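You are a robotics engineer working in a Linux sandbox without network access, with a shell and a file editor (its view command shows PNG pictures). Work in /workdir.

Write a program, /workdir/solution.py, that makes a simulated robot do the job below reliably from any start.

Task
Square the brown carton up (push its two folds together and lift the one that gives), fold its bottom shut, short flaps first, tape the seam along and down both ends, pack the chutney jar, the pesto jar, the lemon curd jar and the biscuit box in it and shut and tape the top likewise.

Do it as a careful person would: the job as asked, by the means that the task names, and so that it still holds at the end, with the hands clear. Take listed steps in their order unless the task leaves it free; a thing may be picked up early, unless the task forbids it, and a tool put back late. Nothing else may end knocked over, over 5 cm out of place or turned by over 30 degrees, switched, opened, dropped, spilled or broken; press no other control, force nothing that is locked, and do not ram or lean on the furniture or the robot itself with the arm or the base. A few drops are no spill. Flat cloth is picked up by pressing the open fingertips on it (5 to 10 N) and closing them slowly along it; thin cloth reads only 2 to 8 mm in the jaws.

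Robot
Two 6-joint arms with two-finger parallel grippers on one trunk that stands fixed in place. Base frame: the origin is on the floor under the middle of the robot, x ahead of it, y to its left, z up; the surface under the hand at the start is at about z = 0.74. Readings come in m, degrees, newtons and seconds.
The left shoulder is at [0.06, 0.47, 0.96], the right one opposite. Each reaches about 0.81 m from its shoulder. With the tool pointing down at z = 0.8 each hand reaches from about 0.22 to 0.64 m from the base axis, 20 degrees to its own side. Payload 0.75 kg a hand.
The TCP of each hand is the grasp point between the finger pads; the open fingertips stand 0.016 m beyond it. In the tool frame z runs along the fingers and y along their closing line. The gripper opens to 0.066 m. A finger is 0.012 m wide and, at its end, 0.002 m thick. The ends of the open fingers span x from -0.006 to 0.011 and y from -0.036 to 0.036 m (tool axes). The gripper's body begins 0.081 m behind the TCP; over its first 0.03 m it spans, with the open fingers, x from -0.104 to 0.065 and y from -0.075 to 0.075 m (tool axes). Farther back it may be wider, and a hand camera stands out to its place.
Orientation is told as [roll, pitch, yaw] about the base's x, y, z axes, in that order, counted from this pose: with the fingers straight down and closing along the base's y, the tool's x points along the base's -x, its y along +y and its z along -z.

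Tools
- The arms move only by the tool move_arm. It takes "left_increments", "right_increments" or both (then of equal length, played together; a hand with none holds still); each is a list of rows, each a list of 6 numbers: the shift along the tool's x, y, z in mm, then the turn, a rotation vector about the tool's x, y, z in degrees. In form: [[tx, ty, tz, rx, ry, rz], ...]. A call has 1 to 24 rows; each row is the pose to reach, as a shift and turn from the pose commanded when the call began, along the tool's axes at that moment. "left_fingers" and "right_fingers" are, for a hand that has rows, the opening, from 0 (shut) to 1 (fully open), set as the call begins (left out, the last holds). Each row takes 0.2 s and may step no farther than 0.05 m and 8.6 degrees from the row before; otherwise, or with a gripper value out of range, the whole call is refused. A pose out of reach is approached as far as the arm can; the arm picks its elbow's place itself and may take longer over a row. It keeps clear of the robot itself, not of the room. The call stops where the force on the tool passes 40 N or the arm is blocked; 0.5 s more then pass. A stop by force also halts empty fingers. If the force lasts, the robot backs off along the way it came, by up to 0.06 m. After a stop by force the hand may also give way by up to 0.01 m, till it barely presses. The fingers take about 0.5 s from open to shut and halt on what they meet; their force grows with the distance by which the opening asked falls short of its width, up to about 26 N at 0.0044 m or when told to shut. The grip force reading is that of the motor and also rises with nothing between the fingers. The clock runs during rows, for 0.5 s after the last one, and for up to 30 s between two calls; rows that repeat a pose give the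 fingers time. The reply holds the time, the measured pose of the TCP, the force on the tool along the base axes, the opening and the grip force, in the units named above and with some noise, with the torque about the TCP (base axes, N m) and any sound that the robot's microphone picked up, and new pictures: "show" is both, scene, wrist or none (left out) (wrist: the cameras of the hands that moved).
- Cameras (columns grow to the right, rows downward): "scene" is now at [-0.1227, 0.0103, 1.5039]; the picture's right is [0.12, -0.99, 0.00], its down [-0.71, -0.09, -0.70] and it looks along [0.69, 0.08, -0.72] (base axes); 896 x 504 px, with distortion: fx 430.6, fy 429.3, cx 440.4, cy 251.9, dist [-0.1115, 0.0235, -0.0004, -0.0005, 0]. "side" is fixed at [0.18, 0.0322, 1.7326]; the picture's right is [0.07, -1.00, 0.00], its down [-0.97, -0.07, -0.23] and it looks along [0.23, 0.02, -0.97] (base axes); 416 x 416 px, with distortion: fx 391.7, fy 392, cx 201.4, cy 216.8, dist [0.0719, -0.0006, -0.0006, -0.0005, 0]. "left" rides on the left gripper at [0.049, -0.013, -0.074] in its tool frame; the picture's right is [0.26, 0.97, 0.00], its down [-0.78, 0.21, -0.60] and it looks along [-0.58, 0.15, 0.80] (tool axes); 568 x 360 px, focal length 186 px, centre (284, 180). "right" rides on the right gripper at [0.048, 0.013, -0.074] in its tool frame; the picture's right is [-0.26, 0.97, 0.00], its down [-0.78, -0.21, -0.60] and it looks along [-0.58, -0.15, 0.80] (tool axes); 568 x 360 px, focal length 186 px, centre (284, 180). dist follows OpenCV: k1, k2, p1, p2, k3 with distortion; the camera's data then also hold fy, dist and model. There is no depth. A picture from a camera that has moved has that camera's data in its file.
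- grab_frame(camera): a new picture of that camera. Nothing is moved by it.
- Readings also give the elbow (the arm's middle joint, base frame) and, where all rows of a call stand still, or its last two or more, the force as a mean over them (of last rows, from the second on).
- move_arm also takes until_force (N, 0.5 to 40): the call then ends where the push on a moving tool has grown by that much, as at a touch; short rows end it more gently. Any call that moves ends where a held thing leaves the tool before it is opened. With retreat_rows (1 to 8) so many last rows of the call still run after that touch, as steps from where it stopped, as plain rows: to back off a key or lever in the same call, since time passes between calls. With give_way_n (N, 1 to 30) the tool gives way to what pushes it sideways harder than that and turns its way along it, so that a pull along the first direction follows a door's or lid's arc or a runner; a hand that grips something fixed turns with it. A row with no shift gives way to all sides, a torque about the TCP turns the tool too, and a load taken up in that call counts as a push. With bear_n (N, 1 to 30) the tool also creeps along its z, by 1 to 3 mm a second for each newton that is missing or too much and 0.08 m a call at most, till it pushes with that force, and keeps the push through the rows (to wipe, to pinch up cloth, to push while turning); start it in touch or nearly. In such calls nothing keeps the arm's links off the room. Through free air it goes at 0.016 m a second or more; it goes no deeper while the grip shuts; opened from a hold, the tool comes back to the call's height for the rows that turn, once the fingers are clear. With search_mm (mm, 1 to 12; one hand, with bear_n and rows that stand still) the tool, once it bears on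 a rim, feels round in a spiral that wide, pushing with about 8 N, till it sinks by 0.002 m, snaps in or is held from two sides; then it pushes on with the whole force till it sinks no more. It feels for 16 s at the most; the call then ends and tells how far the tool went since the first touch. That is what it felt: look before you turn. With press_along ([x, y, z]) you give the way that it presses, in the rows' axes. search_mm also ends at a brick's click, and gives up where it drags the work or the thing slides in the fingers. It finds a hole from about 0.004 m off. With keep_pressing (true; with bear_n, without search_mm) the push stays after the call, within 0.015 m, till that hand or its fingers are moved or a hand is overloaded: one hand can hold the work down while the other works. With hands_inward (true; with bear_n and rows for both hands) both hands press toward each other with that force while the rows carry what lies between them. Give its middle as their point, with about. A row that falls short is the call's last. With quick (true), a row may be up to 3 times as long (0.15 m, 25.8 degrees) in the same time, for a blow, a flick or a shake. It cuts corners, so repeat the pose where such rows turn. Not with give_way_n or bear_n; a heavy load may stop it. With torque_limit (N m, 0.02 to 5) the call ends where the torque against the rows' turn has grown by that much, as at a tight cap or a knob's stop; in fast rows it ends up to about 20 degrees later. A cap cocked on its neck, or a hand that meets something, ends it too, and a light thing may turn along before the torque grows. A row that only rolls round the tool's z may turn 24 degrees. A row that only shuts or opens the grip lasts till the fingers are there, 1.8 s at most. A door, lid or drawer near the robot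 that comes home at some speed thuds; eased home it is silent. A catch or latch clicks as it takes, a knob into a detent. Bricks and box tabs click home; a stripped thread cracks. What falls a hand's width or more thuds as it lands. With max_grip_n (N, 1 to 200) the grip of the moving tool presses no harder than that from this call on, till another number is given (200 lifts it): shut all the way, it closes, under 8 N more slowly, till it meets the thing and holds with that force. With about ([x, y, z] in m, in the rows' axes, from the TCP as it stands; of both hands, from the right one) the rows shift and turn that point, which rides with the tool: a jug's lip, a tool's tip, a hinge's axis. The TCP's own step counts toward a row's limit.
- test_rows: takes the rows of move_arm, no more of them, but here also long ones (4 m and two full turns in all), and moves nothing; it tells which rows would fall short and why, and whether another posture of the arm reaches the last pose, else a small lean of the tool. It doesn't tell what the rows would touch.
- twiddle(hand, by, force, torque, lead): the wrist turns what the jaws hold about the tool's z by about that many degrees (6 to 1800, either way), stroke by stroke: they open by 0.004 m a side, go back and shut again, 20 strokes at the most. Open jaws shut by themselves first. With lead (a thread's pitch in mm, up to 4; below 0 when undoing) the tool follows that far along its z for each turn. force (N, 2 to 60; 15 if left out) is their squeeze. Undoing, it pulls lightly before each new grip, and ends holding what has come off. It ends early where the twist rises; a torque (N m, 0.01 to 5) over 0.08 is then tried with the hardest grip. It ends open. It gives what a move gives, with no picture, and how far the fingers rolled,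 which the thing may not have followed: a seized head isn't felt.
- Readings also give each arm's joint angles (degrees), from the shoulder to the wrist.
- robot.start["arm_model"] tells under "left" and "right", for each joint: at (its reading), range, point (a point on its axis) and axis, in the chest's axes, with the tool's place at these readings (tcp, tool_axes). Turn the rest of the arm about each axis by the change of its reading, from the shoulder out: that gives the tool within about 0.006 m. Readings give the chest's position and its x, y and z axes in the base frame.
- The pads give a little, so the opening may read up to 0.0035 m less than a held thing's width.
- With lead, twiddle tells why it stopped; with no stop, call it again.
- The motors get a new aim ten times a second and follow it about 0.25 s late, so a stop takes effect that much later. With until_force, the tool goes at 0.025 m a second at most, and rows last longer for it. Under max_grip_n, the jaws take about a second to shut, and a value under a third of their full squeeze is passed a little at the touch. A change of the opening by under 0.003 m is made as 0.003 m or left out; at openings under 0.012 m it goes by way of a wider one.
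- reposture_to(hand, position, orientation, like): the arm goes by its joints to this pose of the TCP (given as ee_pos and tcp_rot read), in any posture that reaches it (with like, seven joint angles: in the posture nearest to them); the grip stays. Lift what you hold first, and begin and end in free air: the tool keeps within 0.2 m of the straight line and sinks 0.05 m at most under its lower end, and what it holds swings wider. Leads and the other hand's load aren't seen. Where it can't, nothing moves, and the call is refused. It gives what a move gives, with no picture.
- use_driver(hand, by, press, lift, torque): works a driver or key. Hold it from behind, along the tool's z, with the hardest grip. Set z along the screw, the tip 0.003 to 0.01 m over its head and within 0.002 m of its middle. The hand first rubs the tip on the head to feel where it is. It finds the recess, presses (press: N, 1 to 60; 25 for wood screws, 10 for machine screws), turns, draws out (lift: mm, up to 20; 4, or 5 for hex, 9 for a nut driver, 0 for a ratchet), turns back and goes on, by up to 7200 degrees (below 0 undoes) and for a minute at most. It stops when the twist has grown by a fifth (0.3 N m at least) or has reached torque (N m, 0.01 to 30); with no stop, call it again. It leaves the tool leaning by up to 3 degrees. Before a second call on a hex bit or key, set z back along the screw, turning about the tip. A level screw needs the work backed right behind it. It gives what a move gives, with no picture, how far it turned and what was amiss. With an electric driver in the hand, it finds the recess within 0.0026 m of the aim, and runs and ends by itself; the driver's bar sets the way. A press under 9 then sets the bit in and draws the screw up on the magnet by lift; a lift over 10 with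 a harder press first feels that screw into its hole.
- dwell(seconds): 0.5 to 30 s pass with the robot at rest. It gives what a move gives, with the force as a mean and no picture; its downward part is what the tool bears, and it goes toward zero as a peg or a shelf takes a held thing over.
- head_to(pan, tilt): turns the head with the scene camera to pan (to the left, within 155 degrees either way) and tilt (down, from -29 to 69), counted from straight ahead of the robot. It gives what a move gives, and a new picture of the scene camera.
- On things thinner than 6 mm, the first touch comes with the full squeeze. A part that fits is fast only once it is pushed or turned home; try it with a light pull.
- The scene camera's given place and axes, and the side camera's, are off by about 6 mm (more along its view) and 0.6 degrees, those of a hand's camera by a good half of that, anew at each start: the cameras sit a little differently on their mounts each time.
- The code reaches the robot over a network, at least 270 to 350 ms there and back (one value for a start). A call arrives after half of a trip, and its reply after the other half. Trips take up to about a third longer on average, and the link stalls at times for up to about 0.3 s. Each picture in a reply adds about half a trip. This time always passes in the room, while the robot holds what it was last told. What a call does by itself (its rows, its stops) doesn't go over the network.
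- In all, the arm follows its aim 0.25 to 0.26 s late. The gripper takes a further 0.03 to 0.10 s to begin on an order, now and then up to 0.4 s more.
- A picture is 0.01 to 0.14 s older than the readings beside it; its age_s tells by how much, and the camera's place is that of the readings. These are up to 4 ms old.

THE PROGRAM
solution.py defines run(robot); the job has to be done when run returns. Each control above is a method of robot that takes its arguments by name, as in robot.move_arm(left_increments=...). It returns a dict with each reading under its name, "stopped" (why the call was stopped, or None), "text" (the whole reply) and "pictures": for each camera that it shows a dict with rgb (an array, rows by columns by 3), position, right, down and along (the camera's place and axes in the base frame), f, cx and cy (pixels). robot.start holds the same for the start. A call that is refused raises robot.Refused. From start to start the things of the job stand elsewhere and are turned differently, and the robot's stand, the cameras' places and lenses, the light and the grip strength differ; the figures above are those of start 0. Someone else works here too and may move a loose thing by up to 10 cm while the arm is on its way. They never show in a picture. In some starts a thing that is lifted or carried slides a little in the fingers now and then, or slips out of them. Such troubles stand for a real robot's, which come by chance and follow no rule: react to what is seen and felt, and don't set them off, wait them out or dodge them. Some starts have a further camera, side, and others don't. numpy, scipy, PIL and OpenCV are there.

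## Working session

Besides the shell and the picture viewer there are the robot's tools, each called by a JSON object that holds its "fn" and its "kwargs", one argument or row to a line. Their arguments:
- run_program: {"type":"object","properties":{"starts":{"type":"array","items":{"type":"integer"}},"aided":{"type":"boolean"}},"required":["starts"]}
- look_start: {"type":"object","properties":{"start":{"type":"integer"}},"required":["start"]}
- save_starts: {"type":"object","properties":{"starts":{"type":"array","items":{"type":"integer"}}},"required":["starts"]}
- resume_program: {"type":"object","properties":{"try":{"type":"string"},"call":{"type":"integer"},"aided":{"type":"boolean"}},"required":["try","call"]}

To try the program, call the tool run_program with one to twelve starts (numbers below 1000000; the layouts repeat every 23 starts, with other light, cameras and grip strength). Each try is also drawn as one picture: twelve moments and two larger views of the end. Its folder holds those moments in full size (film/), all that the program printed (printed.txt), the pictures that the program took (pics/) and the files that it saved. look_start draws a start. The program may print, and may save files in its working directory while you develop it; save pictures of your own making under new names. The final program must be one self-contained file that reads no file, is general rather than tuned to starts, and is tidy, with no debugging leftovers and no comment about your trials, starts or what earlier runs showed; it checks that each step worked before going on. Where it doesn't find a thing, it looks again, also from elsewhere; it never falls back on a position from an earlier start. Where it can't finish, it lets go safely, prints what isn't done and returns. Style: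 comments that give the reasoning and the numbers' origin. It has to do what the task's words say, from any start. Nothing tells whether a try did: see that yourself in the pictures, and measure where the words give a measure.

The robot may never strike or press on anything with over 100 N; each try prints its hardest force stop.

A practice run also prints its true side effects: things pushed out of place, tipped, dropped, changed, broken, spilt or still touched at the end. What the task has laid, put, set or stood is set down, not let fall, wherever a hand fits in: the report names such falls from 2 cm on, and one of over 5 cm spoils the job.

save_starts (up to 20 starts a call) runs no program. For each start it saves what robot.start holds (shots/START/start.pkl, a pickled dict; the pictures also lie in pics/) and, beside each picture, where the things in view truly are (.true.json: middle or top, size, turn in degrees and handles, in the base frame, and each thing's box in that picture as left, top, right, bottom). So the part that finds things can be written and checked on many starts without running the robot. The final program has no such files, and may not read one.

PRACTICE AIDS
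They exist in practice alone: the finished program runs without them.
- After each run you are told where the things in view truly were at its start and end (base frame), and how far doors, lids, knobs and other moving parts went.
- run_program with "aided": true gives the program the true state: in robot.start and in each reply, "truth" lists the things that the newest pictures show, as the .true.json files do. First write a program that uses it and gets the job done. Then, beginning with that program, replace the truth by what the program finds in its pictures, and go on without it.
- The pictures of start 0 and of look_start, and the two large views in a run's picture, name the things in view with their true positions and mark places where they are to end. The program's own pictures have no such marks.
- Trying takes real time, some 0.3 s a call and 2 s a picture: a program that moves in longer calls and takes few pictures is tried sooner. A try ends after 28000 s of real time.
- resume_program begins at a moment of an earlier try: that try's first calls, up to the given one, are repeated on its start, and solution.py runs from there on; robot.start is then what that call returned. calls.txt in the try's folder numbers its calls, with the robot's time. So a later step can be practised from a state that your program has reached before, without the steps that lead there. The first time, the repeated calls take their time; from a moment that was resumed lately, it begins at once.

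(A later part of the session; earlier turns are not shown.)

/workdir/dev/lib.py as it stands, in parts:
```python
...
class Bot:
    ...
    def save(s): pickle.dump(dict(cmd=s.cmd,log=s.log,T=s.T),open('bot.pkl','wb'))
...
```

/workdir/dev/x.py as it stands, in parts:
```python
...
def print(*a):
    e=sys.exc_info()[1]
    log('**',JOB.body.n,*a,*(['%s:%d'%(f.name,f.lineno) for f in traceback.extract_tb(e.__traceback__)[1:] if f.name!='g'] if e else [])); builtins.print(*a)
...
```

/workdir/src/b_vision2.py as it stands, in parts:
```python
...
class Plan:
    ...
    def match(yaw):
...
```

```bash
cd /workdir; cat src/h_pack.py; grep -n -A40 "== pack" runs/117_start47/log.txt | cut -c1-200 | tail -25; ./TR 117_start47 530 556
```

```text
# ----------------------------------------------------------------------------
# Packing, by the left hand.
# ----------------------------------------------------------------------------
# Places in the carton: along and across from its middle, then the hand's heading from the seam's, its tilt and
# its roll.  Found by a search for the widest gap (9 mm) between things, fingers, gripper and boards.
JAR_SLOTS = (-0.059, -0.015, -37, 12, -7), (-0.021, 0.034, -95, 21, -1), (0.059, 0.033, -93, 15, 9)
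BISCUIT_SLOT = 0.022, -0.033, 1, -1, -9
DEPTH = 0.018  # of the fingertips below a thing's top


class Thing:
    """A jar, or with `way` for its long direction the biscuit box; `top` is the middle of its top."""

    def __init__(self, top, way=None):
        self.top, self.way = top, way
        self.jar = way is None
        self.width, self.height = JAR if self.jar else BISCUITS

    def near(self, other, within):
        return self.jar == other.jar and np.linalg.norm(self.top - other.top) < within

    def posts(self):
        ends = [self.top] if self.jar else np.linspace(self.top - self.way * 0.025, self.top + self.way * 0.025, 3)
        return posts(ends, 0.027, self.top[2])


def things_in(job, view, around, half):
    """The things near `around` that are not in the carton."""
    found = [*map(Thing, find_jars(view, around, half)), *(Thing(*box) for box in find_biscuits(view, around, half))]
    return [thing for thing in found if (abs((thing.top - job.carton.centre) @ job.carton.axes)[:2] > (0.11, 0.085)).any()]


def sight_things(job):
    """The things still to pack, nearest to the left shoulder first.

    A thing counts once two pictures agree on its place; a pattern on the table shifts between them.
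    """
    left, middle = job.body.left, job.tray.mean(0)
    things, seen, packed = [], [], sum(thing.jar for thing in job.packed)
    for swing, back in ((0, 0.14), (25, 0.1), (0, 0.2), (-25, 0.1), (0, 0.05), (25, 0.18)):
        out = turn(Z, swing) @ unit(flat(middle - left.shoulder))
        job.body.travel({left: tips_at(flat(middle) - out * back + Z * 1.0, leaning(out, 10))}, fingers={left: 1})
        found = things_in(job, job.eyes.look("left"), middle, 0.27)
        for thing in found:
            if any(thing.near(other, 0.007) for other in seen):
                things = [other for other in things if not thing.near(other, 0.04)] + [thing]
        seen += found
        if len(things) + len(job.packed) >= 4 and sum(thing.jar for thing in things) + packed == 3:
            break
    return sorted(things, key=lambda thing: np.linalg.norm(thing.top - left.shoulder))


def holding(top, out, tilt):
    return tips_at(top - Z * DEPTH, leaning(out, tilt))


def elbow_room(job, pose, others):
    obstacles = np.vstack([posts([], 0, 0), *(other.posts() for other in others)])
    return min(0.012, *(leeway(job.body.left, (pose[0] + Z * up, pose[1]), obstacles, job.carton) for up in (0, 0.03)))


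def thing_grasp(job, thing, tilt, others):
    """How good the best way to take a thing is, and the hand's heading and tilt for it: as near to `tilt` as may be."""
    out = bearing(thing.top - job.body.left.shoulder)
    yaws = range(-60, 61, 10) if thing.jar else [wrap(bearing(thing.way) - out, 180)]
    return max((elbow_room(job, holding(thing.top, heading(out + yaw), lean), others)
                - 0.0004 * abs(lean - tilt) - 0.00003 * abs(yaw - 10), out + yaw, lean)
               for yaw in yaws for lean in range(tilt - 6, 58, 3))


def take_thing(job, thing, tilt, others):
    """Look again from ever closer, and grip.  Returns the hand's heading and tilt."""
    body, left = job.body, job.body.left
    _, yaw, lean = thing_grasp(job, thing, tilt, others)
    for stand_off in (0.09, 0.05):
        point, axes = holding(thing.top, heading(yaw), lean)
        over = point + unit(Z - axes[:, 2]) * stand_off, axes
        body.travel({left: over}, fingers={left: 1})
        body.settle(left)
        seen = [other for other in things_in(job, job.eyes.look("left"), thing.top, 0.08) if thing.near(other, 0.025)]
        if not seen:
            raise Failed("a thing is no longer where it was")
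        thing.top, thing.way = seen[0].top, seen[0].way
        if not thing.jar:
            yaw += wrap(bearing(thing.way) - yaw, 180)
    body.move({left: holding(thing.top, heading(yaw), lean)}, step=0.012)
    body.grip({left: 0}, max_grip_n=200 if thing.jar else 12)  # a hard grip would dent the biscuit box
    job.carried = thing, left.goal
    check_hold(left, thing)
    return yaw, lean


def check_hold(arm, thing):
    if abs(arm.gap + 0.0015 - thing.width) > 0.004:
        raise Failed("the left hand has no proper hold of what it is to pack")


def stand(job):
    """Let go of the thing that the left hand has stood on the tray."""
    body, left = job.body, job.body.left
    body.grip({left: 1}, max_grip_n=200)
    job.carried = None
    body.move({left: left.shifted(unit(Z - left.goal[1][:, 2]) * 0.06)})


def put_back(job):
    """Bring the carried thing back to where it was taken, if it is still in the hand."""
    body, left = job.body, job.body.left
    thing, (point, axes) = job.carried
    if left.gap > thing.width / 2:
        if np.linalg.norm(left.goal[0] - point) > 0.02:
            body.move({left: [(flat(left.goal[0]) + Z * 1.0, left.goal[1]), (flat(point) + Z * 1.0, axes)]}, step=0.015)
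            body.place({left: (point + Z * 0.03, axes)}, step=0.015)
            body.feel({left: -Z}, 0.04, lag=0.003)
    stand(job)


def bring_nearer(job, thing, yaw, lean, tilt, others):
    """A far thing is only reached with a slanting hand: stand it on the tray's emptied part to take it anew."""
    body, left = job.body, job.body.left
    obstacles = np.vstack([posts([], 0, 0), *(other.posts() for other in others)])

    def merit(top):
        return min(thing_grasp(job, Thing(top, thing.way), tilt, others)[0], distance(top[None] - Z, obstacles) - 0.035,
                   elbow_room(job, holding(top, heading(yaw), lean), others))

    top = max(flat(midline(job.tray, 0.12, 9)) + Z * thing.top[2], key=merit)
    body.move({left: [left.shifted(Z * 0.02), holding(top + Z * 0.02, heading(yaw), lean)]}, step=0.02)
    body.move({left: holding(top, heading(yaw), lean)}, step=0.008)
    stand(job)
    thing.top = top


def put_in(job, thing, slot):
    """Carry the held thing over the spread flaps and set it down in its place."""
    body, left = job.body, job.body.left
    along, across, yaw, tilt, roll = slot

    def hand(up):
        carton = squared(job.carton)
        lean = carton.axes @ turn(Z, yaw) @ turn(X, roll)
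        floor = TABLE + 2 * BOARD + 0.001 + thing.width / 2 * abs(np.sin(np.radians(roll)))
        foot = flat(carton.centre) + carton.axes @ vec(along, across, floor + up)
        return tips_at(foot + lean @ Z * (thing.height - DEPTH), lean @ leaning(-X, tilt))

    middle = flat(job.carton.centre)
    near = unit(flat(left.shoulder - middle))
    body.move({left: [left.shifted(Z * 0.04), left.shifted(Z * 0.1 + unit(flat(left.shoulder - left.tips)) * 0.03)]}, step=0.015)
    check_hold(left, thing)
    body.move({left: [(middle + near * 0.22 + Z * 1.0, left.goal[1]), (middle + near * 0.08 + Z * 1.0, hand(0)[1])]}, step=0.02)
    middle = flat(job.locate(STANDING).centre)
    body.move({left: (middle * 0.3 + flat(hand(0)[0]) * 0.7 + Z * 0.95, hand(0)[1])}, step=0.015)
    body.place({left: hand(0.085)}, step=0.012)
    check_hold(left, thing)
    body.move({left: hand(0.012)}, step=0.01)
    body.feel({left: -Z}, 0.024, lag=0.003)
    body.grip({left: min(1, (thing.width + 0.009) / 0.066)}, max_grip_n=200)
    job.packed.append(thing)
    job.carried = None
    body.move({left: [left.shifted(Z * 0.02 - left.goal[1][:, 2] * 0.02), ((middle + flat(hand(0)[0])) / 2 + Z * 0.94, hand(0)[1]),
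                      (middle + near * 0.08 + Z * 0.97, hand(0)[1])]}, step=0.012)
    body.move({left: (middle + near * 0.18 + Z * 1.02, hand(0)[1])})


def pack_next(job):
    things = sight_things(job)
    if not things:
        raise Failed("not all things to pack are to be seen")
    thing, *others = things
    slot = JAR_SLOTS[sum(other.jar for other in job.packed)] if thing.jar else BISCUIT_SLOT
    yaw, lean = take_thing(job, thing, slot[3], others)
    if lean > slot[3] + 6:
        bring_nearer(job, thing, yaw, lean, slot[3], others)
        take_thing(job, thing, slot[3], others)
    put_in(job, thing, slot)


def pack(job):
    while len(job.packed) < 4:
        pack_next(job)
    job.body.travel({job.body.left: PARKED})
67:== pack call 423 t 774
68-#440 put_in:2095 sh(95) T (344 -51 792) yaw 159 tilt 0 c92 u(-22 -22 -25 -24) | d(1 -2 -2) r(-0 1 -1) c-1 u(-0 -1 -1 -0)
69-#470 put_in:2095 sh(94) T (344 -51 792) yaw 159 tilt 0 c93 u(-22 -22 -25 -24) | d(1 -2 -2) r(-0 1 -1) c-1 u(-0 -1 -1 -0)
70-#499 put_in:2095 sh(95) T (344 -51 792) yaw 159 tilt 0 c93 u(-22 -22 -25 -24) | d(1 -2 -2) r(-0 1 -1) c-1 u(-0 -2 -1 -0)
71-#540 put_in:2095 sh(89) T (344 -52 792) yaw 159 tilt 0 c93 u(-22 -22 -25 -24) | d(2 -2 -3) r(-0 1 -0) c-1 u(-1 -2 -1 -1)
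72-STOPPED 551 stopped in row 1 (left hand): the force on the tool passed its limit at 40 N (the readings are from after the  put_in:2101
73-** 551 While packing: stopped in row 1 (left hand): the force on the tool passed its limit at 40 N. pack:2124 pack_next:2119 put_in:2101 grip:339 move:294 send:320
74-** 551 CRASH PicklingError("Can't pickle <class '<run_path>.Thing'>: import of module '<run_path>' failed") see_through:2196 mark:2299

530 take_thing:2023 l(569 181 875) lag(1 -1 1) F(-10 6 -2)
532 take_thing:2022 l(568 180 836) lag(2 1 0) F(2 -2 4)
533 take_thing:2023 l(570 181 834) lag(-1 0 2) F(4 -2 3)
535 take_thing:2030 l(569 183 785) lag(0 -1 1) F(3 -0 3)
536 take_thing:2031 l(568 183 779) lag(2 -2 7) F(-4 2 2) g43.3
537 put_in:2092 l(544 199 885) lag(-1 -3 1) F(15 -8 -2) g43.3
538 put_in:2094 l(287 57 982) lag(21 -38 2) F(-5 10 -4) g43.3
539 put_in:2094 l(307 22 983) lag(1 -2 1) F(-7 12 -5) g43.3
541 put_in:2096 l(339 -29 932) lag(1 -1 2) F(-8 14 -5) g43.3
542 put_in:2097 l(335 -20 879) lag(1 -1 -1) F(-2 4 -0) g43.3
543 put_in:2097 l(336 -20 876) lag(-0 -1 2) F(-8 15 -3) g43.3
544 put_in:2099 l(334 -20 802) lag(1 -1 3) F(2 -3 2) g43.3
545 put_in:2100 l(333 -18 795) lag(2 -3 6) F(-7 14 -0) g43.3
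546 put_in:2100 l(333 -17 791) lag(2 -4 6) F(-6 12 1) g43.3
547 put_in:2100 l(334 -20 790) lag(1 -1 3) F(-0 1 2) g43.3
548 put_in:2100 l(335 -20 787) lag(1 -1 2) F(3 -7 7) g43.3
549 put_in:2100 l(335 -20 787) lag(1 -1 -2) F(-3 8 9) g43.3
550 put_in:2100 l(337 -20 786) lag(-1 -1 -5) F(-3 8 10) g43.3
551 put_in:2101 l(338 -19 783) lag(-2 -2 -2) F(2 -4 3) g53.8
```

```bash
cd /workdir; ls runs/117_start47 runs/117_start47/film; grep -n "JAR\b\|BISCUITS" src/*.py | head -5; for r in 117_start48 117_start5 117_start52 111_start48 111_start49 111_start53 111_start47 111_start67; do echo "$r"; grep -A1 "put_in" runs/$r/trace.txt | grep -B2 -E "g(5[2-4])\.[0-9]" | grep put_in | head -4 | cut -c1-90; done
```

```text
runs/117_start47:
calls.txt
film
film.png
fits.pkl
hist.pkl
log.txt
pics
printed.txt
solution.py
trace.txt

runs/117_start47/film:
00_0s.png
01_304s.png
02_505s.png
03_537s.png
04_575s.png
05_594s.png
06_616s.png
07_674s.png
08_753s.png
09_848s.png
10_924s.png
11_1023s.png
src/b_vision2.py:7:JAR = vec(0.052, 0.069)  # width between the jaws, height
src/b_vision2.py:8:BISCUITS = vec(0.045, 0.06)
src/b_vision2.py:42:    plan = Plan(view, flat(around) + Z * (TRAY_FLOOR + JAR[1]), half)
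src/b_vision2.py:71:    plan = Plan(view, flat(around) + Z * (TRAY_FLOOR + BISCUITS[1]), half)
src/c_room.py:120:                          posts(midline(self.tray, 0.14, 12), 0.03, TRAY_FLOOR + JAR[1])])
117_start48
668 put_in:2100 l(337 -24 789) lag(-0 -1 0) F(-0 0 6) g43.3 q5 89
669 put_in:2100 l(339 -24 788) lag(-2 -0 -3) F(3 -4 10) g43.3 q5 89
670 put_in:2101 l(339 -24 787) lag(-2 -1 -2) F(-2 5 7) g53.9 q5 89
671 put_in:2104 l(310 15 953) lag(0 1 2) F(8 -14 1) g54.3 q5 101
117_start5
728 put_in:2100 l(335 -18 792) lag(0 -1 1) F(2 -5 6) g43.1 q5 87
729 put_in:2100 l(335 -19 792) lag(0 -1 -3) F(0 -3 9) g43.1 q5 87
730 put_in:2101 l(335 -17 787) lag(0 -2 2) F(-2 5 3) g54.2 q5 86
731 put_in:2104 l(305 20 952) lag(2 0 2) F(5 -12 1) g54.1 q5 99
117_start52
525 put_in:2100 l(353 -10 791) lag(1 1 -2) F(0 -1 3) g43.5 q5 86
526 put_in:2100 l(353 -10 790) lag(0 1 -5) F(-0 1 8) g43.5 q5 86
527 put_in:2101 l(354 -10 790) lag(0 1 -5) F(-3 6 0) g54.3 q5 86
528 put_in:2104 l(321 31 955) lag(2 -2 -1) F(5 -9 -0) g54.3 q5 99
111_start48
111_start49
470 put_in:2072 l(333 -23 791) lag(-1 -0 -2) F(2 -6 9) g43.2 q5 88
471 put_in:2072 l(333 -24 790) lag(-1 -0 -5) F(3 -6 14) g43.2 q5 88
472 put_in:2073 l(333 -22 783) lag(-1 -2 2) F(-0 3 3) g54.3 q5 88
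473 put_in:2076 l(305 15 955) lag(0 1 -1) F(6 -14 1) g54.0 q5 101
111_start53
544 put_in:2072 l(349 -1 789) lag(0 -0 1) F(0 -2 5) g43.4 q5 84
545 put_in:2072 l(349 -1 788) lag(0 -0 -3) F(-6 11 9) g43.4 q5 84
546 put_in:2073 l(350 0 783) lag(-0 -1 2) F(-2 1 3) g54.2 q5 83
547 put_in:2076 l(319 36 954) lag(0 1 1) F(8 -13 2) g54.2 q5 97
111_start47
111_start67
536 put_in:2072 l(338 -24 789) lag(-2 -0 0) F(2 -4 4) g43.3 q5 89
537 put_in:2072 l(339 -24 788) lag(-2 -0 -3) F(2 -1 8) g43.3 q5 89
538 put_in:2073 l(339 -24 785) lag(-2 -1 0) F(2 -2 3) g54.5 q5 89
539 put_in:2076 l(309 14 954) lag(0 1 1) F(8 -17 2) g54.3 q5 101
```

```bash
cd /workdir; python3 - <<'E'
from PIL import Image
a=Image.open('runs/117_start47/film/11_1023s.png'); print(a.size)
b=Image.open('runs/117_start47/film.png'); print(b.size)
a.crop((int(a.width*.25),int(a.height*.25),int(a.width*.65),int(a.height*.85))).resize((1100,930),Image.LANCZOS).save('v/m.png')
E
tail -5 runs/117_start47/calls.txt | cut -c1-600; tail -12 runs/117_start47/printed.txt | cut -c1-300
```

```text
(640, 400)
(1280, 1000)
547 1018.1 s move_arm
548 1019.2 s move_arm
549 1020.4 s move_arm
550 1021.5 s move_arm
551 1022.7 s move_arm
Traceback (most recent call last):
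  File "solution.py", line 2365, in run
    job.mark('end'); job.peek('end')
    ~~~~~~~~^^^^^^^
  File "solution.py", line 2299, in mark
    s.hist[tag]=pickle.dumps(dict(n=b.n,T=b.T,own=own,errors=s.eyes.errors,left=b.left.__dict__,right=b.right.__dict__))
                ~~~~~~~~~~~~^^^^^^^^^^^^^^^^^^^^^^^^^^^^^^^^^^^^^^^^^^^^^^^^^^^^^^^^^^^^^^^^^^^^^^^^^^^^^^^^^^^^^^^^^^^^
_pickle.PicklingError: Can't pickle <class '<run_path>.Thing'>: import of module '<run_path>' failed
```

View /workdir/v/m.png

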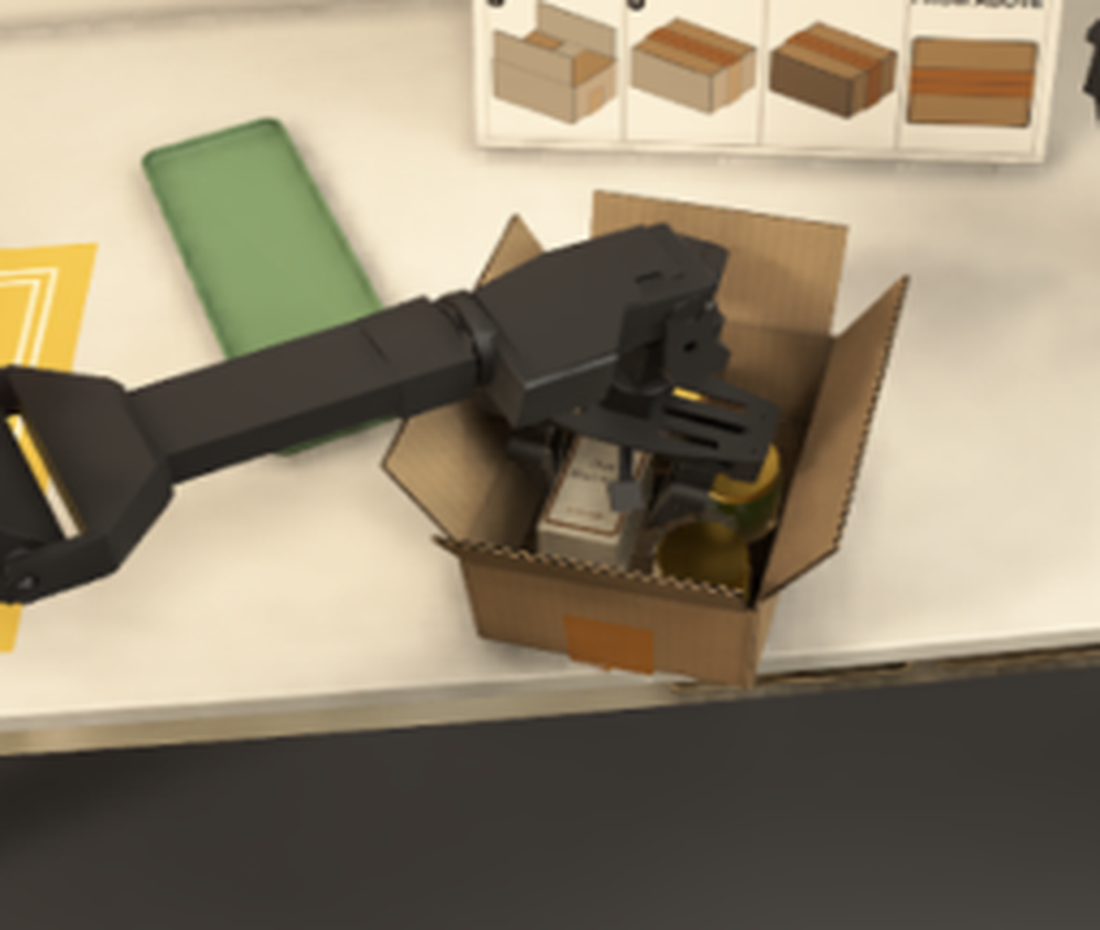

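```bash
cd /workdir; python3 - <<'E'
import re,glob,collections,numpy as np
D=collections.defaultdict(list)
for f in glob.glob('runs/117_*/trace.txt'):
    last={}
    for l in open(f):
        m=re.match(r'(\d+) (\w+):(\d+) ',l)
        if not m: continue
        for a,p,lag,g in re.findall(r'([lr])\(([^)]*)\) lag\(([^)]*)\) F\([^)]*\) g([\d.]+)',l):
            p=np.array(p.split(),float); lag=np.array(lag.split(),float); g=float(g)
            if a in last and abs(g-last[a][2])>5 and np.abs((p+lag)-(last[a][0]+last[a][1])).max()<2.1:
                D[m[2]+':'+m[3]+a].append(int(p[2]-last[a][0][2]))
            last[a]=(p,lag,g)
for k,v in D.items(): print(k,v)
E
sed -n 1,204p src/d_square.py
```

```text
lift_tube:1270r [1, 0, 0, 0, 1, 1, 0]
bend_square:1306l [0, -4, -1, -2, -2, -2, -2]
bend_square:1322l [0, 2, 2, 0, -1, 1, -1]
set_down:1336r [-1, 0, 0, -1, -4, -5, -6]
take_flaps:1424r [-2, -1, -1, 0, -1, -1, -2, -2, 1, -1, -3, -2, -1, -1, -1, 0, -2, -1, 0, -1, -1, -1, 0, -1]
leave_flaps:1432r [3, 1, -1, -1, 1, 3, 1, -1, 0, 2, 2, 2, 2, 1, 0, 0, 1, 3, 2, 1, -1, -2, 1, 2]
take_gun:1674r [0, 0, 0, 0, -2, 0, 0, 0, 0, 0, 0]
return_gun:1695r [-2, 0, -1, 0, -2, -2, -4, -2, -3, -2, -1]
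take_flaps:1424l [-3, -2, 1, -2, -1, 0, 0, 0, 0, -1, 1]
leave_flaps:1432l [0, -1, 1, 0, 0, 3, 2, 0, 1, 0, 3]
take_thing:2031l [-3, -1, 1, -1, -1, 1, -2, -6, -4, -1, 0, 0, 0, -6, -1, 1, 1, -3, 0]
put_in:2101l [-5, -5, -5, -1, -1, 0, 0, -1, -7, -7, -1, -3, 0, 0, 0, 0]
stand:2045l [-1, -3, 0]


# ----------------------------------------------------------------------------
# Squaring the carton.  It comes flat with its bottom flaps toward the robot.  `origin` is on the table under
# the middle of its lower long wall, and `across` runs from its left fold to its right one.
# ----------------------------------------------------------------------------
def flat_frame(carton):
    return flat(carton.wall(LEFT)[0]) + Z * TABLE, unit(flat(carton.along))


def footprint(origin, across, spare=0.0):
    up = np.cross(Z, across) * (HEIGHT / 2 + FLAP)
    start, end = origin - across * LENGTH / 2, origin + across * (LENGTH / 2 + WIDTH + spare)
    return rim(np.array([start - up, start + up, end + up, end - up]))


def corner_at(point, toward, tilt):
    """The shut, leaning hand with the upper corner of its 12 mm wide fingertips at `point`."""
    axes = leaning(toward, tilt)
    return tips_at(point + axes[:, 0] * 0.006, axes)


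def beside_folds(body, origin, across, gap, height):
    """The push only buckles the carton where it acts on the creases themselves, 3.5 and 9 mm above the table.

    A fingertip that stands on the table meets them with its upper corner when it leans by 15 and by 42 degrees.
    """
    return {body.left: corner_at(origin - across * (LENGTH / 2 + gap) + Z * (height + 0.003), across, 15),
            body.right: corner_at(origin + across * (LENGTH / 2 + WIDTH + gap) + Z * (height + 0.008), -across, 42)}


def in_fold(crease, across, angle):
    """The right hand with its fingertip's corner in the notch of the fold, which turns half as fast as the
    wall that rises from `crease`; and the way from there to the other fold.
    """
    wall = turn(np.cross(across, Z), angle) @ across * WIDTH
    return corner_at(crease + wall, -across, np.interp(angle, (20, 50, 90), (42, 25, 3))), -unit(across * LENGTH + wall)


def opening(stop, crease, across):
    """Left pose, right pose, way to push and the tube, stage by stage; the left fingertips begin at `stop`.

    The creases spring back by 50 degrees, so the tube is opened to 80 to stay open at 30.  The rising left
    wall would meet the left hand's camera: that hand leans away, a little sideways to keep its wrist bent.
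    Meanwhile the tube is handed to the right, so that it does not lean over the tray, and turned to where
    the right wrist stays bent when it takes the flap.  It trails the fingertips by some 15 mm.
    """
    for angle, aside, lean, share in ((46, 0.01, 15, 0), (50, 0.04, 22, 0.5), (62, 0.06, 33, 1), (82, 0.07, 42, 1),
                                      (62, 0.06, 33, 1), (48, 0.05, 22, 1), (32, 0.04, 15, 1)):
        swing = turn(Z, (-72 - bearing(across)) * share)
        way, tips = swing @ across, stop + across * aside
        axes = tool_axes(way * np.tan(np.radians(lean)) + np.cross(way, Z) * (lean - 15) / 90 - Z, -way)
        there = tips + swing @ (crease - stop)
        yield tips_at(tips, axes), *in_fold(there, way, angle), lying(there - way * (LENGTH / 2 + 0.015), way, 28)


def roof_grasp(carton, back, lift, dip):
    """The right hand at the lying tube's upper bottom flap, its fingers `dip` degrees below level.

    Dipped like the forearm, by about 50 degrees, they swerve to the right to keep the wrist bent.
    """
    across = unit(flat(carton.along))
    up = np.cross(Z, across)
    point = carton.crease(RIGHT)[0] + across * 0.02 - up * (0.05 + back) + Z * lift
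    return point, turn(Z, np.interp(dip, (30, 50), (0, -22))) @ tool_axes(turn(across, -dip) @ up, across)


# There is no room behind the flap for a straight way in: the lower finger swings under its edge.
ROOF_WAY = (0.035, 0.03, 50), (0.018, 0.005, 40), (0, 0, 28)


def squaring_place(job):
    """Where, between tray and tape gun, the hands have the most room for squaring the carton."""
    body, obstacles = job.body, job.obstacles()

    def margins(origin, across):
        outline = footprint(origin, across)
        yield min(distance(outline, obstacles), 0.64 - outline[:, 0].max(), origin[0] - across[0] * 0.12 - job.edge)
        for arm, pose in beside_folds(body, origin, across, 0.018, 0).items():
            yield leeway(arm, pose, obstacles)
        stages = list(opening(origin - across * LENGTH / 2, origin + across * LENGTH / 2, across))
        for stage in ROOF_WAY[-2:]:
            yield leeway(body.right, roof_grasp(stages[-1][3], *stage), obstacles)
        for pose, *_ in stages[3::3]:
            yield leeway(body.left, pose, obstacles) + 0.005

    best = -1, None
    for x, y, yaw in itertools.product(np.arange(0.35, 0.47, 0.015), np.arange(-0.2, 0.04, 0.015), range(-105, -44, 5)):
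        place, cost, merit = (vec(x, y, TABLE), heading(yaw)), 0.05 * np.hypot(x - 0.39, y + 0.1) + 0.0001 * abs(yaw + 70), 1
        for margin in margins(*place):
            merit = min(merit, min(margin, 0.03) - cost)
            if merit < best[0]:
                break
        else:
            best = merit, place
    return best[1]


def pads(spots, origin, across, height=0.0):
    """The open hands on {arm: (across, up)} of the flat carton.  Fingertips only grip within 15 degrees of upright."""
    poses = {}
    for arm, (right, up) in spots.items():
        spot = origin + across * right + np.cross(Z, across) * up + Z * height
        poses[arm] = tips_at(spot, leaning(unit(flat(spot - arm.shoulder)), 12 if arm.name == "left" else 4))
    return poses


def plan_drag(job, start, goal):
    """Where the hands press on the flat carton, and the way they slide it by, between the tray and the tape gun."""
    body, obstacles = job.body, job.obstacles()
    farthest = max(0.64, footprint(*start)[:, 0].max()) + 0.01
    choices = [{body.left: (-0.055, up), body.right: (0.19, 0)} for up in (0, -0.04, -0.08, 0.04, 0.08)]

    def clearance(frame):
        outline = footprint(*frame)
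        return min(distance(outline, obstacles), farthest - outline[:, 0].max(), 0.02)

    def reach(spots, frame):
        return min(leeway(arm, pose, obstacles) for arm, pose in pads(spots, *frame, 0.02).items())

    def route(bulge, late):
        """Poses about the carton's middle, with a bulge in the way and the turn made early or late."""
        ends = [origin + across * WIDTH / 2 for origin, across in (start, goal)]
        for share in np.linspace(0, 1, 9):
            across = heading(bearing(start[1]) + wrap(bearing(goal[1]) - bearing(start[1])) * share ** late)
            yield ends[0] + (ends[1] - ends[0]) * share + bulge * np.sin(share * np.pi) - across * WIDTH / 2, across

    ways = [list(route(vec(x, y, 0), late)) for x in (0, -0.03) for y in (0, 0.03, -0.03) for late in (1, 0.4, 2.5)]
    for way, spots in itertools.product(sorted(ways, key=lambda way: -sum(map(clearance, way))), choices):
        if all(reach(spots, frame) > 0.005 for frame in way):
            return spots, way
    # One hand cannot turn the carton; it only brings it to where the other one reaches.
    frames = [(start[0] + vec(x, y, 0), start[1]) for x in np.arange(0.02, -0.15, -0.02) for y in np.arange(-0.02, 0.2, 0.02)]
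    end = max(frames, key=lambda frame: min(clearance(frame), frame[0][0] - job.edge - 0.04,
                                            max(reach(spots, frame) for spots in choices[::2]))
              - 0.02 * np.linalg.norm(frame[0] - goal[0]))
    return {body.right: (WIDTH / 2, 0)}, [start, end]


def drag_flat(job, goal, tolerance):
    """Slide the flat carton under the fingertips till no point of it is farther from its goal than `tolerance`."""
    body = job.body
    for _ in range(8):
        start = flat_frame(job.locate(FLAT))
        if np.linalg.norm(footprint(*start) - footprint(*goal), axis=1).max() < tolerance:
            return
        hands, way = plan_drag(job, start, goal)
        body.travel(pads(hands, *start, 0.11), fingers=dict.fromkeys(hands, 1))
        body.place(pads(hands, *start, 0.035))
        if np.linalg.norm(flat_frame(job.locate(FLAT))[0] - start[0]) < 0.015:  # still where it was
            body.move(pads(hands, *start, 0.026))
            body.feel(dict.fromkeys(hands, -Z), 0.04, lag=0.0025, step=0.003)
            heights = {arm: arm.goal[0][2] - pose[0][2] for arm, pose in pads(hands, *start).items()}
            body.move({arm: [pads(hands, *frame, heights[arm])[arm] for frame in way[1:]] for arm in hands}, step=0.012, swing=3)
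            for _ in range(2):  # the soft arms trail by a centimetre and more
                body.move({arm: arm.shifted(flat(pose[0] - arm.pose[0])) for arm, pose in pads(hands, *way[-1]).items()}, step=0.012)
            body.move({arm: (arm.pose[0] + Z * 0.01, arm.goal[1]) for arm in hands})
            job.carton = lying(*way[-1])
        body.move({arm: arm.shifted(Z * 0.1) for arm in hands})
        body.travel(dict.fromkeys(hands, PARKED))
        tolerance += 0.002
    raise Failed("the flat carton does not follow the hands")


def pop_open(job, attempt):
    """Push the two folds together and lift the right one till the tube pops open, then open it wide.

    Each attempt pushes harder, and every other one a millimetre higher on the fold.  A tube that has once
    popped stays ajar.
    """
    body = job.body
    left, right = body.arms
    origin, across = flat_frame(job.carton)
    ajar = job.carton.corner if job.carton.corner > 7 else None

    def hands(height):
        poses = beside_folds(body, origin, across, 0.014, height)
        if ajar:
            poses[right] = in_fold(origin + across * (LENGTH / 2 + 0.014) + Z * (height - 0.004), across, ajar)[0]
        return poses

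    body.travel(hands(0.12), fingers={left: 0, right: 0})
    body.place(hands(0.03))
    if np.linalg.norm(flat_frame(job.locate(LYING))[0] - origin) > 0.006:
        return
    body.place(hands(0.01))
    body.feel({left: -Z} if ajar else {left: -Z, right: -Z}, 0.03, lag=0.003, step=0.003)
    body.move({left: (flat(left.goal[0]) + Z * (left.pose[0][2] - 0.004), left.goal[1]),
               right: (flat(right.goal[0]) + Z * (right.pose[0][2] + attempt % 2 * 0.001), right.goal[1])})
    if not body.feel({right: -across}, 0.11, lag=0.006 if ajar else 0.014, step=0.007):  # the left arm yields by 3 cm
        return
    right.goal = right.pose[0], right.goal[1]
    crease = right.tips - right.goal[1][:, 0] * 0.006 - turn(np.cross(across, Z), ajar or 2) @ across * WIDTH
    # It buckles at 15 to 20 N.  At 44 degrees the fold of a carton that is still flat lies 23 mm outside the arc.
    for angle, force in ((2, 6), (6, 12), (10, 18), (14, 21), (21, 12), (32, 7), (44, 6))[5 if ajar else 0:]:
        pose, way = in_fold(crease, across, angle)
        body.move({right: pose}, push={right: way * force * (1 + attempt / 20)}, step=0.01, rest=1)
        if abs(right.lag @ across) > 0.012:
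            body.move({right: in_fold(crease + across * 0.012, across, ajar or 2)[0]}, push={right: 0 * Z}, step=0.01)
            return
    job.carton = job.carton.changed(changes(corner=12))
    # Pushed along the table, the left fingertips would dig in.
    body.move({left: (left.pose[0] + Z * 0.005, left.goal[1])})
    for stop, pose, way, job.carton in opening(left.goal[0] + left.goal[1][:, 2] * TIP, crease, across):
```

```bash
cd /workdir; grep -v "^  \[" runs/117_start57/log.txt | cut -c1-200 | sed -n 1,32p; echo; grep -v "^  \[" runs/117_start5/log.txt | cut -c1-200 | sed -n 8,34p; sed -n 1,135p src/c_room.py
```

```text
== get_ready call 0 t 0
#9 drag_flat:1152 sh(99) T (397 -316 746) yaw -80 tilt 90 c2 u(0 0 0 0) | d(-2 4 11) r(0 -1 -0) c0 u(0 0 0 0)
#13 drag_flat:1158 sh(99) T (397 -316 746) yaw -80 tilt 90 c2 u(0 0 0 0) | d(-2 4 11) r(0 -0 -0) c0 u(0 0 0 0)
#26 drag_flat:1152 sh(100) T (370 -223 746) yaw -88 tilt 90 c2 u(0 0 0 0) | d(-0 3 8) r(0 -1 -0) c0 u(0 0 0 0)
#27 calibrate:990 sh(100) T (370 -223 746) yaw -88 tilt 90 c2 u(0 0 0 0) | d(-0 3 9) r(0 -1 -0) c0 u(0 0 0 0)
== square_up call 69 t 135
#70 open_tube:1223 sh(100) T (370 -223 746) yaw -88 tilt 90 c2 u(0 0 0 0) | d(-0 -1 -0) r(0 -0 0) c-0 u(-1 -0 1 1)
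#72 drag_flat:1152 sh(100) T (370 -223 746) yaw -88 tilt 90 c2 u(0 0 0 0) | d(-0 -1 -0) r(0 -0 0) c0 u(0 0 0 0)
#76 drag_flat:1158 sh(98) T (370 -223 746) yaw -88 tilt 90 c2 u(0 0 0 0) | d(-0 -1 0) r(0 -0 0) c0 u(0 0 0 0)
#90 drag_flat:1152 sh(98) T (402 -191 746) yaw -63 tilt 90 c2 u(0 0 0 0) | d(-1 -1 0) r(0 0 0) c0 u(0 -0 0 0)
#94 drag_flat:1158 sh(96) T (402 -191 746) yaw -63 tilt 90 c2 u(0 0 0 0) | d(-1 -1 1) r(0 0 0) c0 u(0 -0 0 0)
#108 drag_flat:1152 sh(99) T (401 -197 746) yaw -68 tilt 90 c2 u(0 0 0 0) | d(-1 -1 0) r(0 0 -0) c0 u(0 -0 0 0)
#112 pop_open:1192 sh(99) T (401 -197 746) yaw -68 tilt 90 c2 u(0 0 0 0) | d(-1 -1 1) r(0 0 -0) c0 u(-1 -0 0 1)
#146 open_tube:1223 sh(100) T (385 -213 779) yaw -72 tilt 90 c28 u(-0 0 0 0) | d(0 -1 -0) r(0 0 0) c0 u(0 0 1 -0)
== lift_tube call 146 t 255
#148 lift_tube:1266 sh(100) T (385 -213 779) yaw -72 tilt 90 c28 u(-0 0 0 0) | d(0 -1 -0) r(0 0 0) c1 u(0 0 1 -0)
** 151 While squaring the carton up: out of reach. square_up:1367 lift_tube:1269 place:335 move:294 send:320
== let_go call 151 t 263
== square_up' call 158 t 275
#159 open_tube:1223 sh(100) T (385 -213 779) yaw -72 tilt 90 c28 u(-0 0 0 0) | d(0 -1 -0) r(0 0 0) c1 u(0 0 1 -0)
== lift_tube' call 159 t 275
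#161 lift_tube:1266 sh(99) T (385 -213 779) yaw -72 tilt 90 c28 u(-0 0 0 0) | d(0 -1 -0) r(1 0 0) c1 u(1 1 1 -0)
** 164 While squaring the carton up: out of reach. square_up:1367 lift_tube:1269 place:335 move:294 send:320
== let_go' call 164 t 286
== square_up'' call 171 t 298
#172 open_tube:1223 sh(100) T (385 -213 779) yaw -72 tilt 90 c28 u(-0 0 0 0) | d(0 -1 -0) r(0 0 0) c1 u(0 0 1 -0)
== lift_tube'' call 172 t 298
#174 lift_tube:1266 sh(99) T (385 -213 779) yaw -72 tilt 90 c28 u(-0 0 0 0) | d(0 -1 -0) r(1 0 0) c1 u(1 1 2 -0)
** 177 While squaring the carton up: out of reach. square_up:1367 lift_tube:1269 place:335 move:294 send:320
== let_go'' call 177 t 309
== square_up''' call 184 t 320
#185 open_tube:1223 sh(100) T (385 -213 779) yaw -72 tilt 90 c28 u(-0 0 0 0) | d(0 -1 -0) r(0 0 0) c1 u(0 0 1 -0)

== square_up call 89 t 165
#90 open_tube:1223 sh(99) T (433 -93 746) yaw -65 tilt 90 c2 u(0 0 0 0) | d(4 -1 -0) r(-0 -0 0) c-0 u(-1 0 0 1)
#92 drag_flat:1152 sh(99) T (433 -93 746) yaw -65 tilt 90 c2 u(0 0 0 0) | d(4 -1 0) r(-0 -0 0) c0 u(0 0 0 0)
#96 pop_open:1192 sh(100) T (433 -93 746) yaw -65 tilt 90 c2 u(0 0 0 0) | d(4 -1 0) r(0 -0 0) c-0 u(-1 0 0 1)
STOPPED 114 stopped in row 3 (right hand): the arm was blocked (hand on something outside); the commanded pose is now the  pop_open:1205
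#118 open_tube:1223 sh(99) T (432 -94 746) yaw -67 tilt 90 c2 u(0 0 0 0) | d(-4 11 0) r(0 -0 0) c-0 u(-2 0 0 1)
#121 drag_flat:1152 sh(99) T (432 -94 746) yaw -67 tilt 90 c2 u(0 0 0 0) | d(-4 11 -0) r(0 -0 -0) c0 u(0 0 -0 0)
#125 drag_flat:1158 sh(97) T (432 -94 746) yaw -67 tilt 90 c2 u(0 0 0 0) | d(-4 11 0) r(0 -0 -0) c0 u(0 0 -0 0)
#139 drag_flat:1152 sh(99) T (432 -94 746) yaw -67 tilt 90 c2 u(0 0 0 0) | d(7 6 0) r(-0 -0 0) c0 u(0 0 -0 0)
#143 pop_open:1192 sh(98) T (432 -94 746) yaw -67 tilt 90 c2 u(0 0 0 0) | d(7 6 -0) r(0 -0 0) c-0 u(-1 0 0 1)
STOPPED 162 stopped in row 3 (right hand): the arm was blocked (hand on something outside); the commanded pose is now the  pop_open:1205
#166 open_tube:1223 sh(99) T (429 -95 746) yaw -69 tilt 90 c2 u(0 0 0 0) | d(-3 25 -0) r(0 -0 0) c-0 u(-2 -0 0 1)
#169 drag_flat:1152 sh(99) T (429 -95 746) yaw -69 tilt 90 c2 u(0 0 0 0) | d(-3 25 -0) r(0 -0 0) c0 u(0 -0 -0 0)
#173 drag_flat:1158 sh(96) T (429 -95 746) yaw -69 tilt 90 c2 u(0 0 0 0) | d(-3 25 -0) r(0 -0 0) c0 u(0 -0 -0 0)
#187 drag_flat:1152 sh(99) T (432 -94 746) yaw -66 tilt 90 c2 u(0 0 0 0) | d(7 6 -0) r(-0 -0 0) c0 u(0 -0 -0 0)
#191 pop_open:1192 sh(98) T (432 -94 746) yaw -66 tilt 90 c2 u(0 0 0 0) | d(8 6 -0) r(0 -0 0) c-0 u(-1 0 0 1)
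STOPPED 210 stopped in row 3 (right hand): the arm was blocked (hand on something outside); the commanded pose is now the  pop_open:1205
#214 open_tube:1223 sh(99) T (430 -94 746) yaw -68 tilt 90 c2 u(0 0 0 0) | d(-3 24 -0) r(0 -0 0) c-0 u(-2 0 0 1)
#217 drag_flat:1152 sh(100) T (430 -94 746) yaw -68 tilt 90 c2 u(0 0 0 0) | d(-3 24 -0) r(0 -0 0) c0 u(0 -0 -0 0)
#221 drag_flat:1158 sh(96) T (430 -94 746) yaw -68 tilt 90 c2 u(0 0 0 0) | d(-3 24 0) r(0 -0 0) c0 u(0 -0 -0 0)
#235 drag_flat:1152 sh(100) T (436 -92 746) yaw -63 tilt 90 c2 u(0 0 0 0) | d(2 14 0) r(0 -0 -0) c0 u(0 -0 -0 0)
#239 pop_open:1192 sh(97) T (436 -92 746) yaw -63 tilt 90 c2 u(0 0 0 0) | d(2 14 -0) r(0 -0 -0) c-0 u(-1 0 0 1)
STOPPED 257 stopped in row 3 (right hand): the arm was blocked (hand on something outside); the commanded pose is now the  pop_open:1205
#261 open_tube:1223 sh(100) T (434 -93 746) yaw -64 tilt 90 c2 u(0 0 0 0) | d(-7 29 -0) r(0 -0 -0) c-0 u(-2 -0 0 2)
#264 drag_flat:1152 sh(100) T (434 -93 746) yaw -64 tilt 90 c2 u(0 0 0 0) | d(-6 29 -0) r(0 -0 -0) c0 u(0 -0 -0 0)
#268 drag_flat:1158 sh(97) T (434 -93 746) yaw -64 tilt 90 c2 u(0 0 0 0) | d(-7 29 1) r(0 0 -0) c0 u(0 -0 -0 0)
#283 drag_flat:1152 sh(100) T (436 -92 746) yaw -63 tilt 90 c2 u(0 0 0 0) | d(3 7 0) r(-0 -0 -0) c0 u(0 -0 -0 0)


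# ----------------------------------------------------------------------------
# What must not be touched, and the state of the job.
# ----------------------------------------------------------------------------
PARKED = vec(40, -9, 96, 0, 93, 5)  # either arm's joints with the hand high on its own side
ASIDE = vec(0, -9, 96, 0, 93, 0)  # the same, out of the scene camera's way


def block(x, y, z):
    return np.array(list(itertools.product(*(np.linspace(a, b, int((b - a) / 0.025) + 2) for a, b in (x, y, z)))))


# The gripper in the tool's frame: rail, depth camera, hand camera, wrist, and the open fingers' backs.
GRIPPER = np.vstack([block((-0.023, 0.023), (-0.075, 0.075), (-0.111, -0.081)),
                     block((-0.104, -0.04), (-0.022, 0.022), (-0.13, -0.085)),
                     block((0.037, 0.065), (-0.026, 0.026), (-0.088, -0.06)),
                     block((-0.035, 0.035), (-0.035, 0.035), (-0.24, -0.111))])
FINGERS = np.array([(x * width, y * back, z) for z, width, back in ((0.014, 0.006, 0.036), (-0.01, 0.011, 0.047),
                                                                    (-0.03, 0.015, 0.056), (-0.055, 0.02, 0.065))
                    for x in (-1, 1) for y in (-1, 1)])


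def posts(points, radius, top):
    """Obstacles are upright cylinders: x, y, radius and height of the top."""
    return np.array([(*point[:2], radius, top) for point in points]).reshape(-1, 4)


def gun_posts(front, nose):
    """The lying tape gun, from its handle's front end: handle, roll, and the arm that bears the roller."""
    left = np.cross(Z, nose)
    return np.vstack([posts(np.linspace(front, front - nose * 0.125, 7), 0.015, TABLE + 0.045),
                      posts([front + nose * 0.058 + left * 0.03], 0.053, TABLE + 0.06),
                      posts(np.linspace(front, front + nose * 0.155 - left * 0.03, 7), 0.02, TABLE + 0.06)])


def midline(points, half, count):
    middle = points.mean(0)
    way = np.linalg.svd(points - middle)[2][0]
    return np.linspace(middle - way * half, middle + way * half, count)


def distance(points, obstacles):
    """From the nearest of the points to the nearest obstacle."""
    beside = np.linalg.norm(points[:, None, :2] - obstacles[:, :2], axis=2) - obstacles[:, 2]
    return np.maximum(beside, points[:, 2:] - obstacles[:, 3]).min(initial=1)


def leeway(arm, pose, obstacles, carton=None):
    """How far (m) the hand at this pose is from trouble; below 0 it is in it.

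    A degree to a joint's limit or to a nearly straight wrist counts as 3 mm.  The robot's own platform ends
    at x = 0.2 and z = 0.82, and the robot refuses to bring a wrist within 0.12 m of its shoulder's axis.
    """
    found = arm.postures(pose)
    if not found or arm.span(pose) > REACH:
        return -1.0
    wrist = pose[0] - pose[1][:, 2] * HAND - arm.shoulder
    points = pose[0] + np.vstack([GRIPPER, FINGERS]) @ pose[1].T
    margins = [room(found[0]) * 0.003, (found[0][4] - 15) * 0.003, np.hypot(*wrist[:2]) - 0.12,
               np.maximum(points[:, 0] - 0.2, points[:, 2] - 0.82).min(), distance(points, obstacles)]
    if carton:
        middles, axes, halves = carton.boards()
        margins.append((abs(np.einsum("bij,nbj->nbi", axes, points[:, None] - middles)) - halves).max(2).min())
    return min(margins)


# How far the carton's freedoms are in doubt when it is looked for, in each of its states.
FLAT = changes(0.02, 0.003, 0.3, 5)
LYING = changes(0.02, 0.001, 0.5, 6, corner=12, upper=2, lower=2)
HANGING = changes(0.012, 0.005, 3, 3, corner=12, upper=3, lower=2)
STANDING = changes(0.015, 0.001, 0.5, 6, corner=8, upper=12, lower=2)
HELD = changes(0.008, 0.001, 0.5, 4, corner=3, upper=10, lower=1)
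TAPED = changes(0.015, 0.001, 0.5, 6, corner=1, upper=2, lower=2)
WIDE = 20, 14, 10, 7, 5, 4, 3  # how many pixels off an edge is sought, round by round, after a rough guess


class Job:
    """The robot, and what it has seen."""

    def __init__(self, robot):
        self.body = Body(robot)
        self.eyes = Eyes(self.body)
        self.carton = self.edge = self.tray = self.gun = None
        self.gun_home = None  # where the tape gun lay, till it is put back
        self.aloft = ()  # the arms that hold the carton off the table
        self.carried = None  # the thing to pack that is in the left hand
        self.packed = []

    def views(self, arm, spot):
        """Pictures to seek a thing in: the scene camera's, then a hand's from above round `spot`."""
        yield self.eyes.look()
        for swing in (0, -25, 25):
            out = turn(Z, swing) @ unit(flat(spot - arm.shoulder))
            self.body.travel({arm: tips_at(flat(spot) - out * 0.14 + Z * 0.97, leaning(out, 5))}, fingers={arm: 1})
            yield self.eyes.look(arm.name)

    def seek(self, name, finder, arm, spot):
        for view in self.views(arm, spot):
            found = finder(view)
            if found is not None:
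                return found
        raise Failed(f"the {name} is nowhere to be seen")

    def survey(self):
        """Look over the table with the arms aside."""
        self.body.travel(dict.fromkeys(self.body.arms, ASIDE))
        self.edge = find_table_edge(self.eyes.look())
        self.tray = self.seek("tray", find_tray, self.body.left, vec(0.5, 0.2, 0))
        self.seek_gun()

    def seek_gun(self):
        right = self.body.right
        ahead = flat(right.shoulder) + X * 0.42
        self.gun = self.seek("tape gun", lambda view: find_gun(view, ahead, 0.35), right, ahead)

    def obstacles(self):
        """The tray, the row of things down its middle, and the tape gun."""
        return np.vstack([posts(self.tray, 0.002, TABLE + 0.013), gun_posts(*self.gun),
                          posts(midline(self.tray, 0.14, 12), 0.03, TRAY_FLOOR + JAR[1])])

    def locate(self, doubt, *hands, guess=None):
        """Find the carton near where it should be; failing that, farther off, and then with all cameras."""
        guess = guess or self.carton
        views = [self.eyes.look(camera) for camera in ("scene", *(arm.name for arm in hands))]
        carton, shares = self.eyes.fit(guess, doubt, views)
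        for more in ((), [arm for arm in self.body.arms if arm.offsets.any() and arm not in hands]):
            if shares[0] < 0.75:
                views += [self.eyes.look(arm.name) for arm in more]
                other, others = self.eyes.fit(views[0].search(guess, 110, 50), doubt, views, WIDE)
                if others[0] > shares[0]:
                    carton, shares = other, others
        if shares[0] < 0.5:
            raise Failed("the carton does not look as it should")
        self.carton = carton
```

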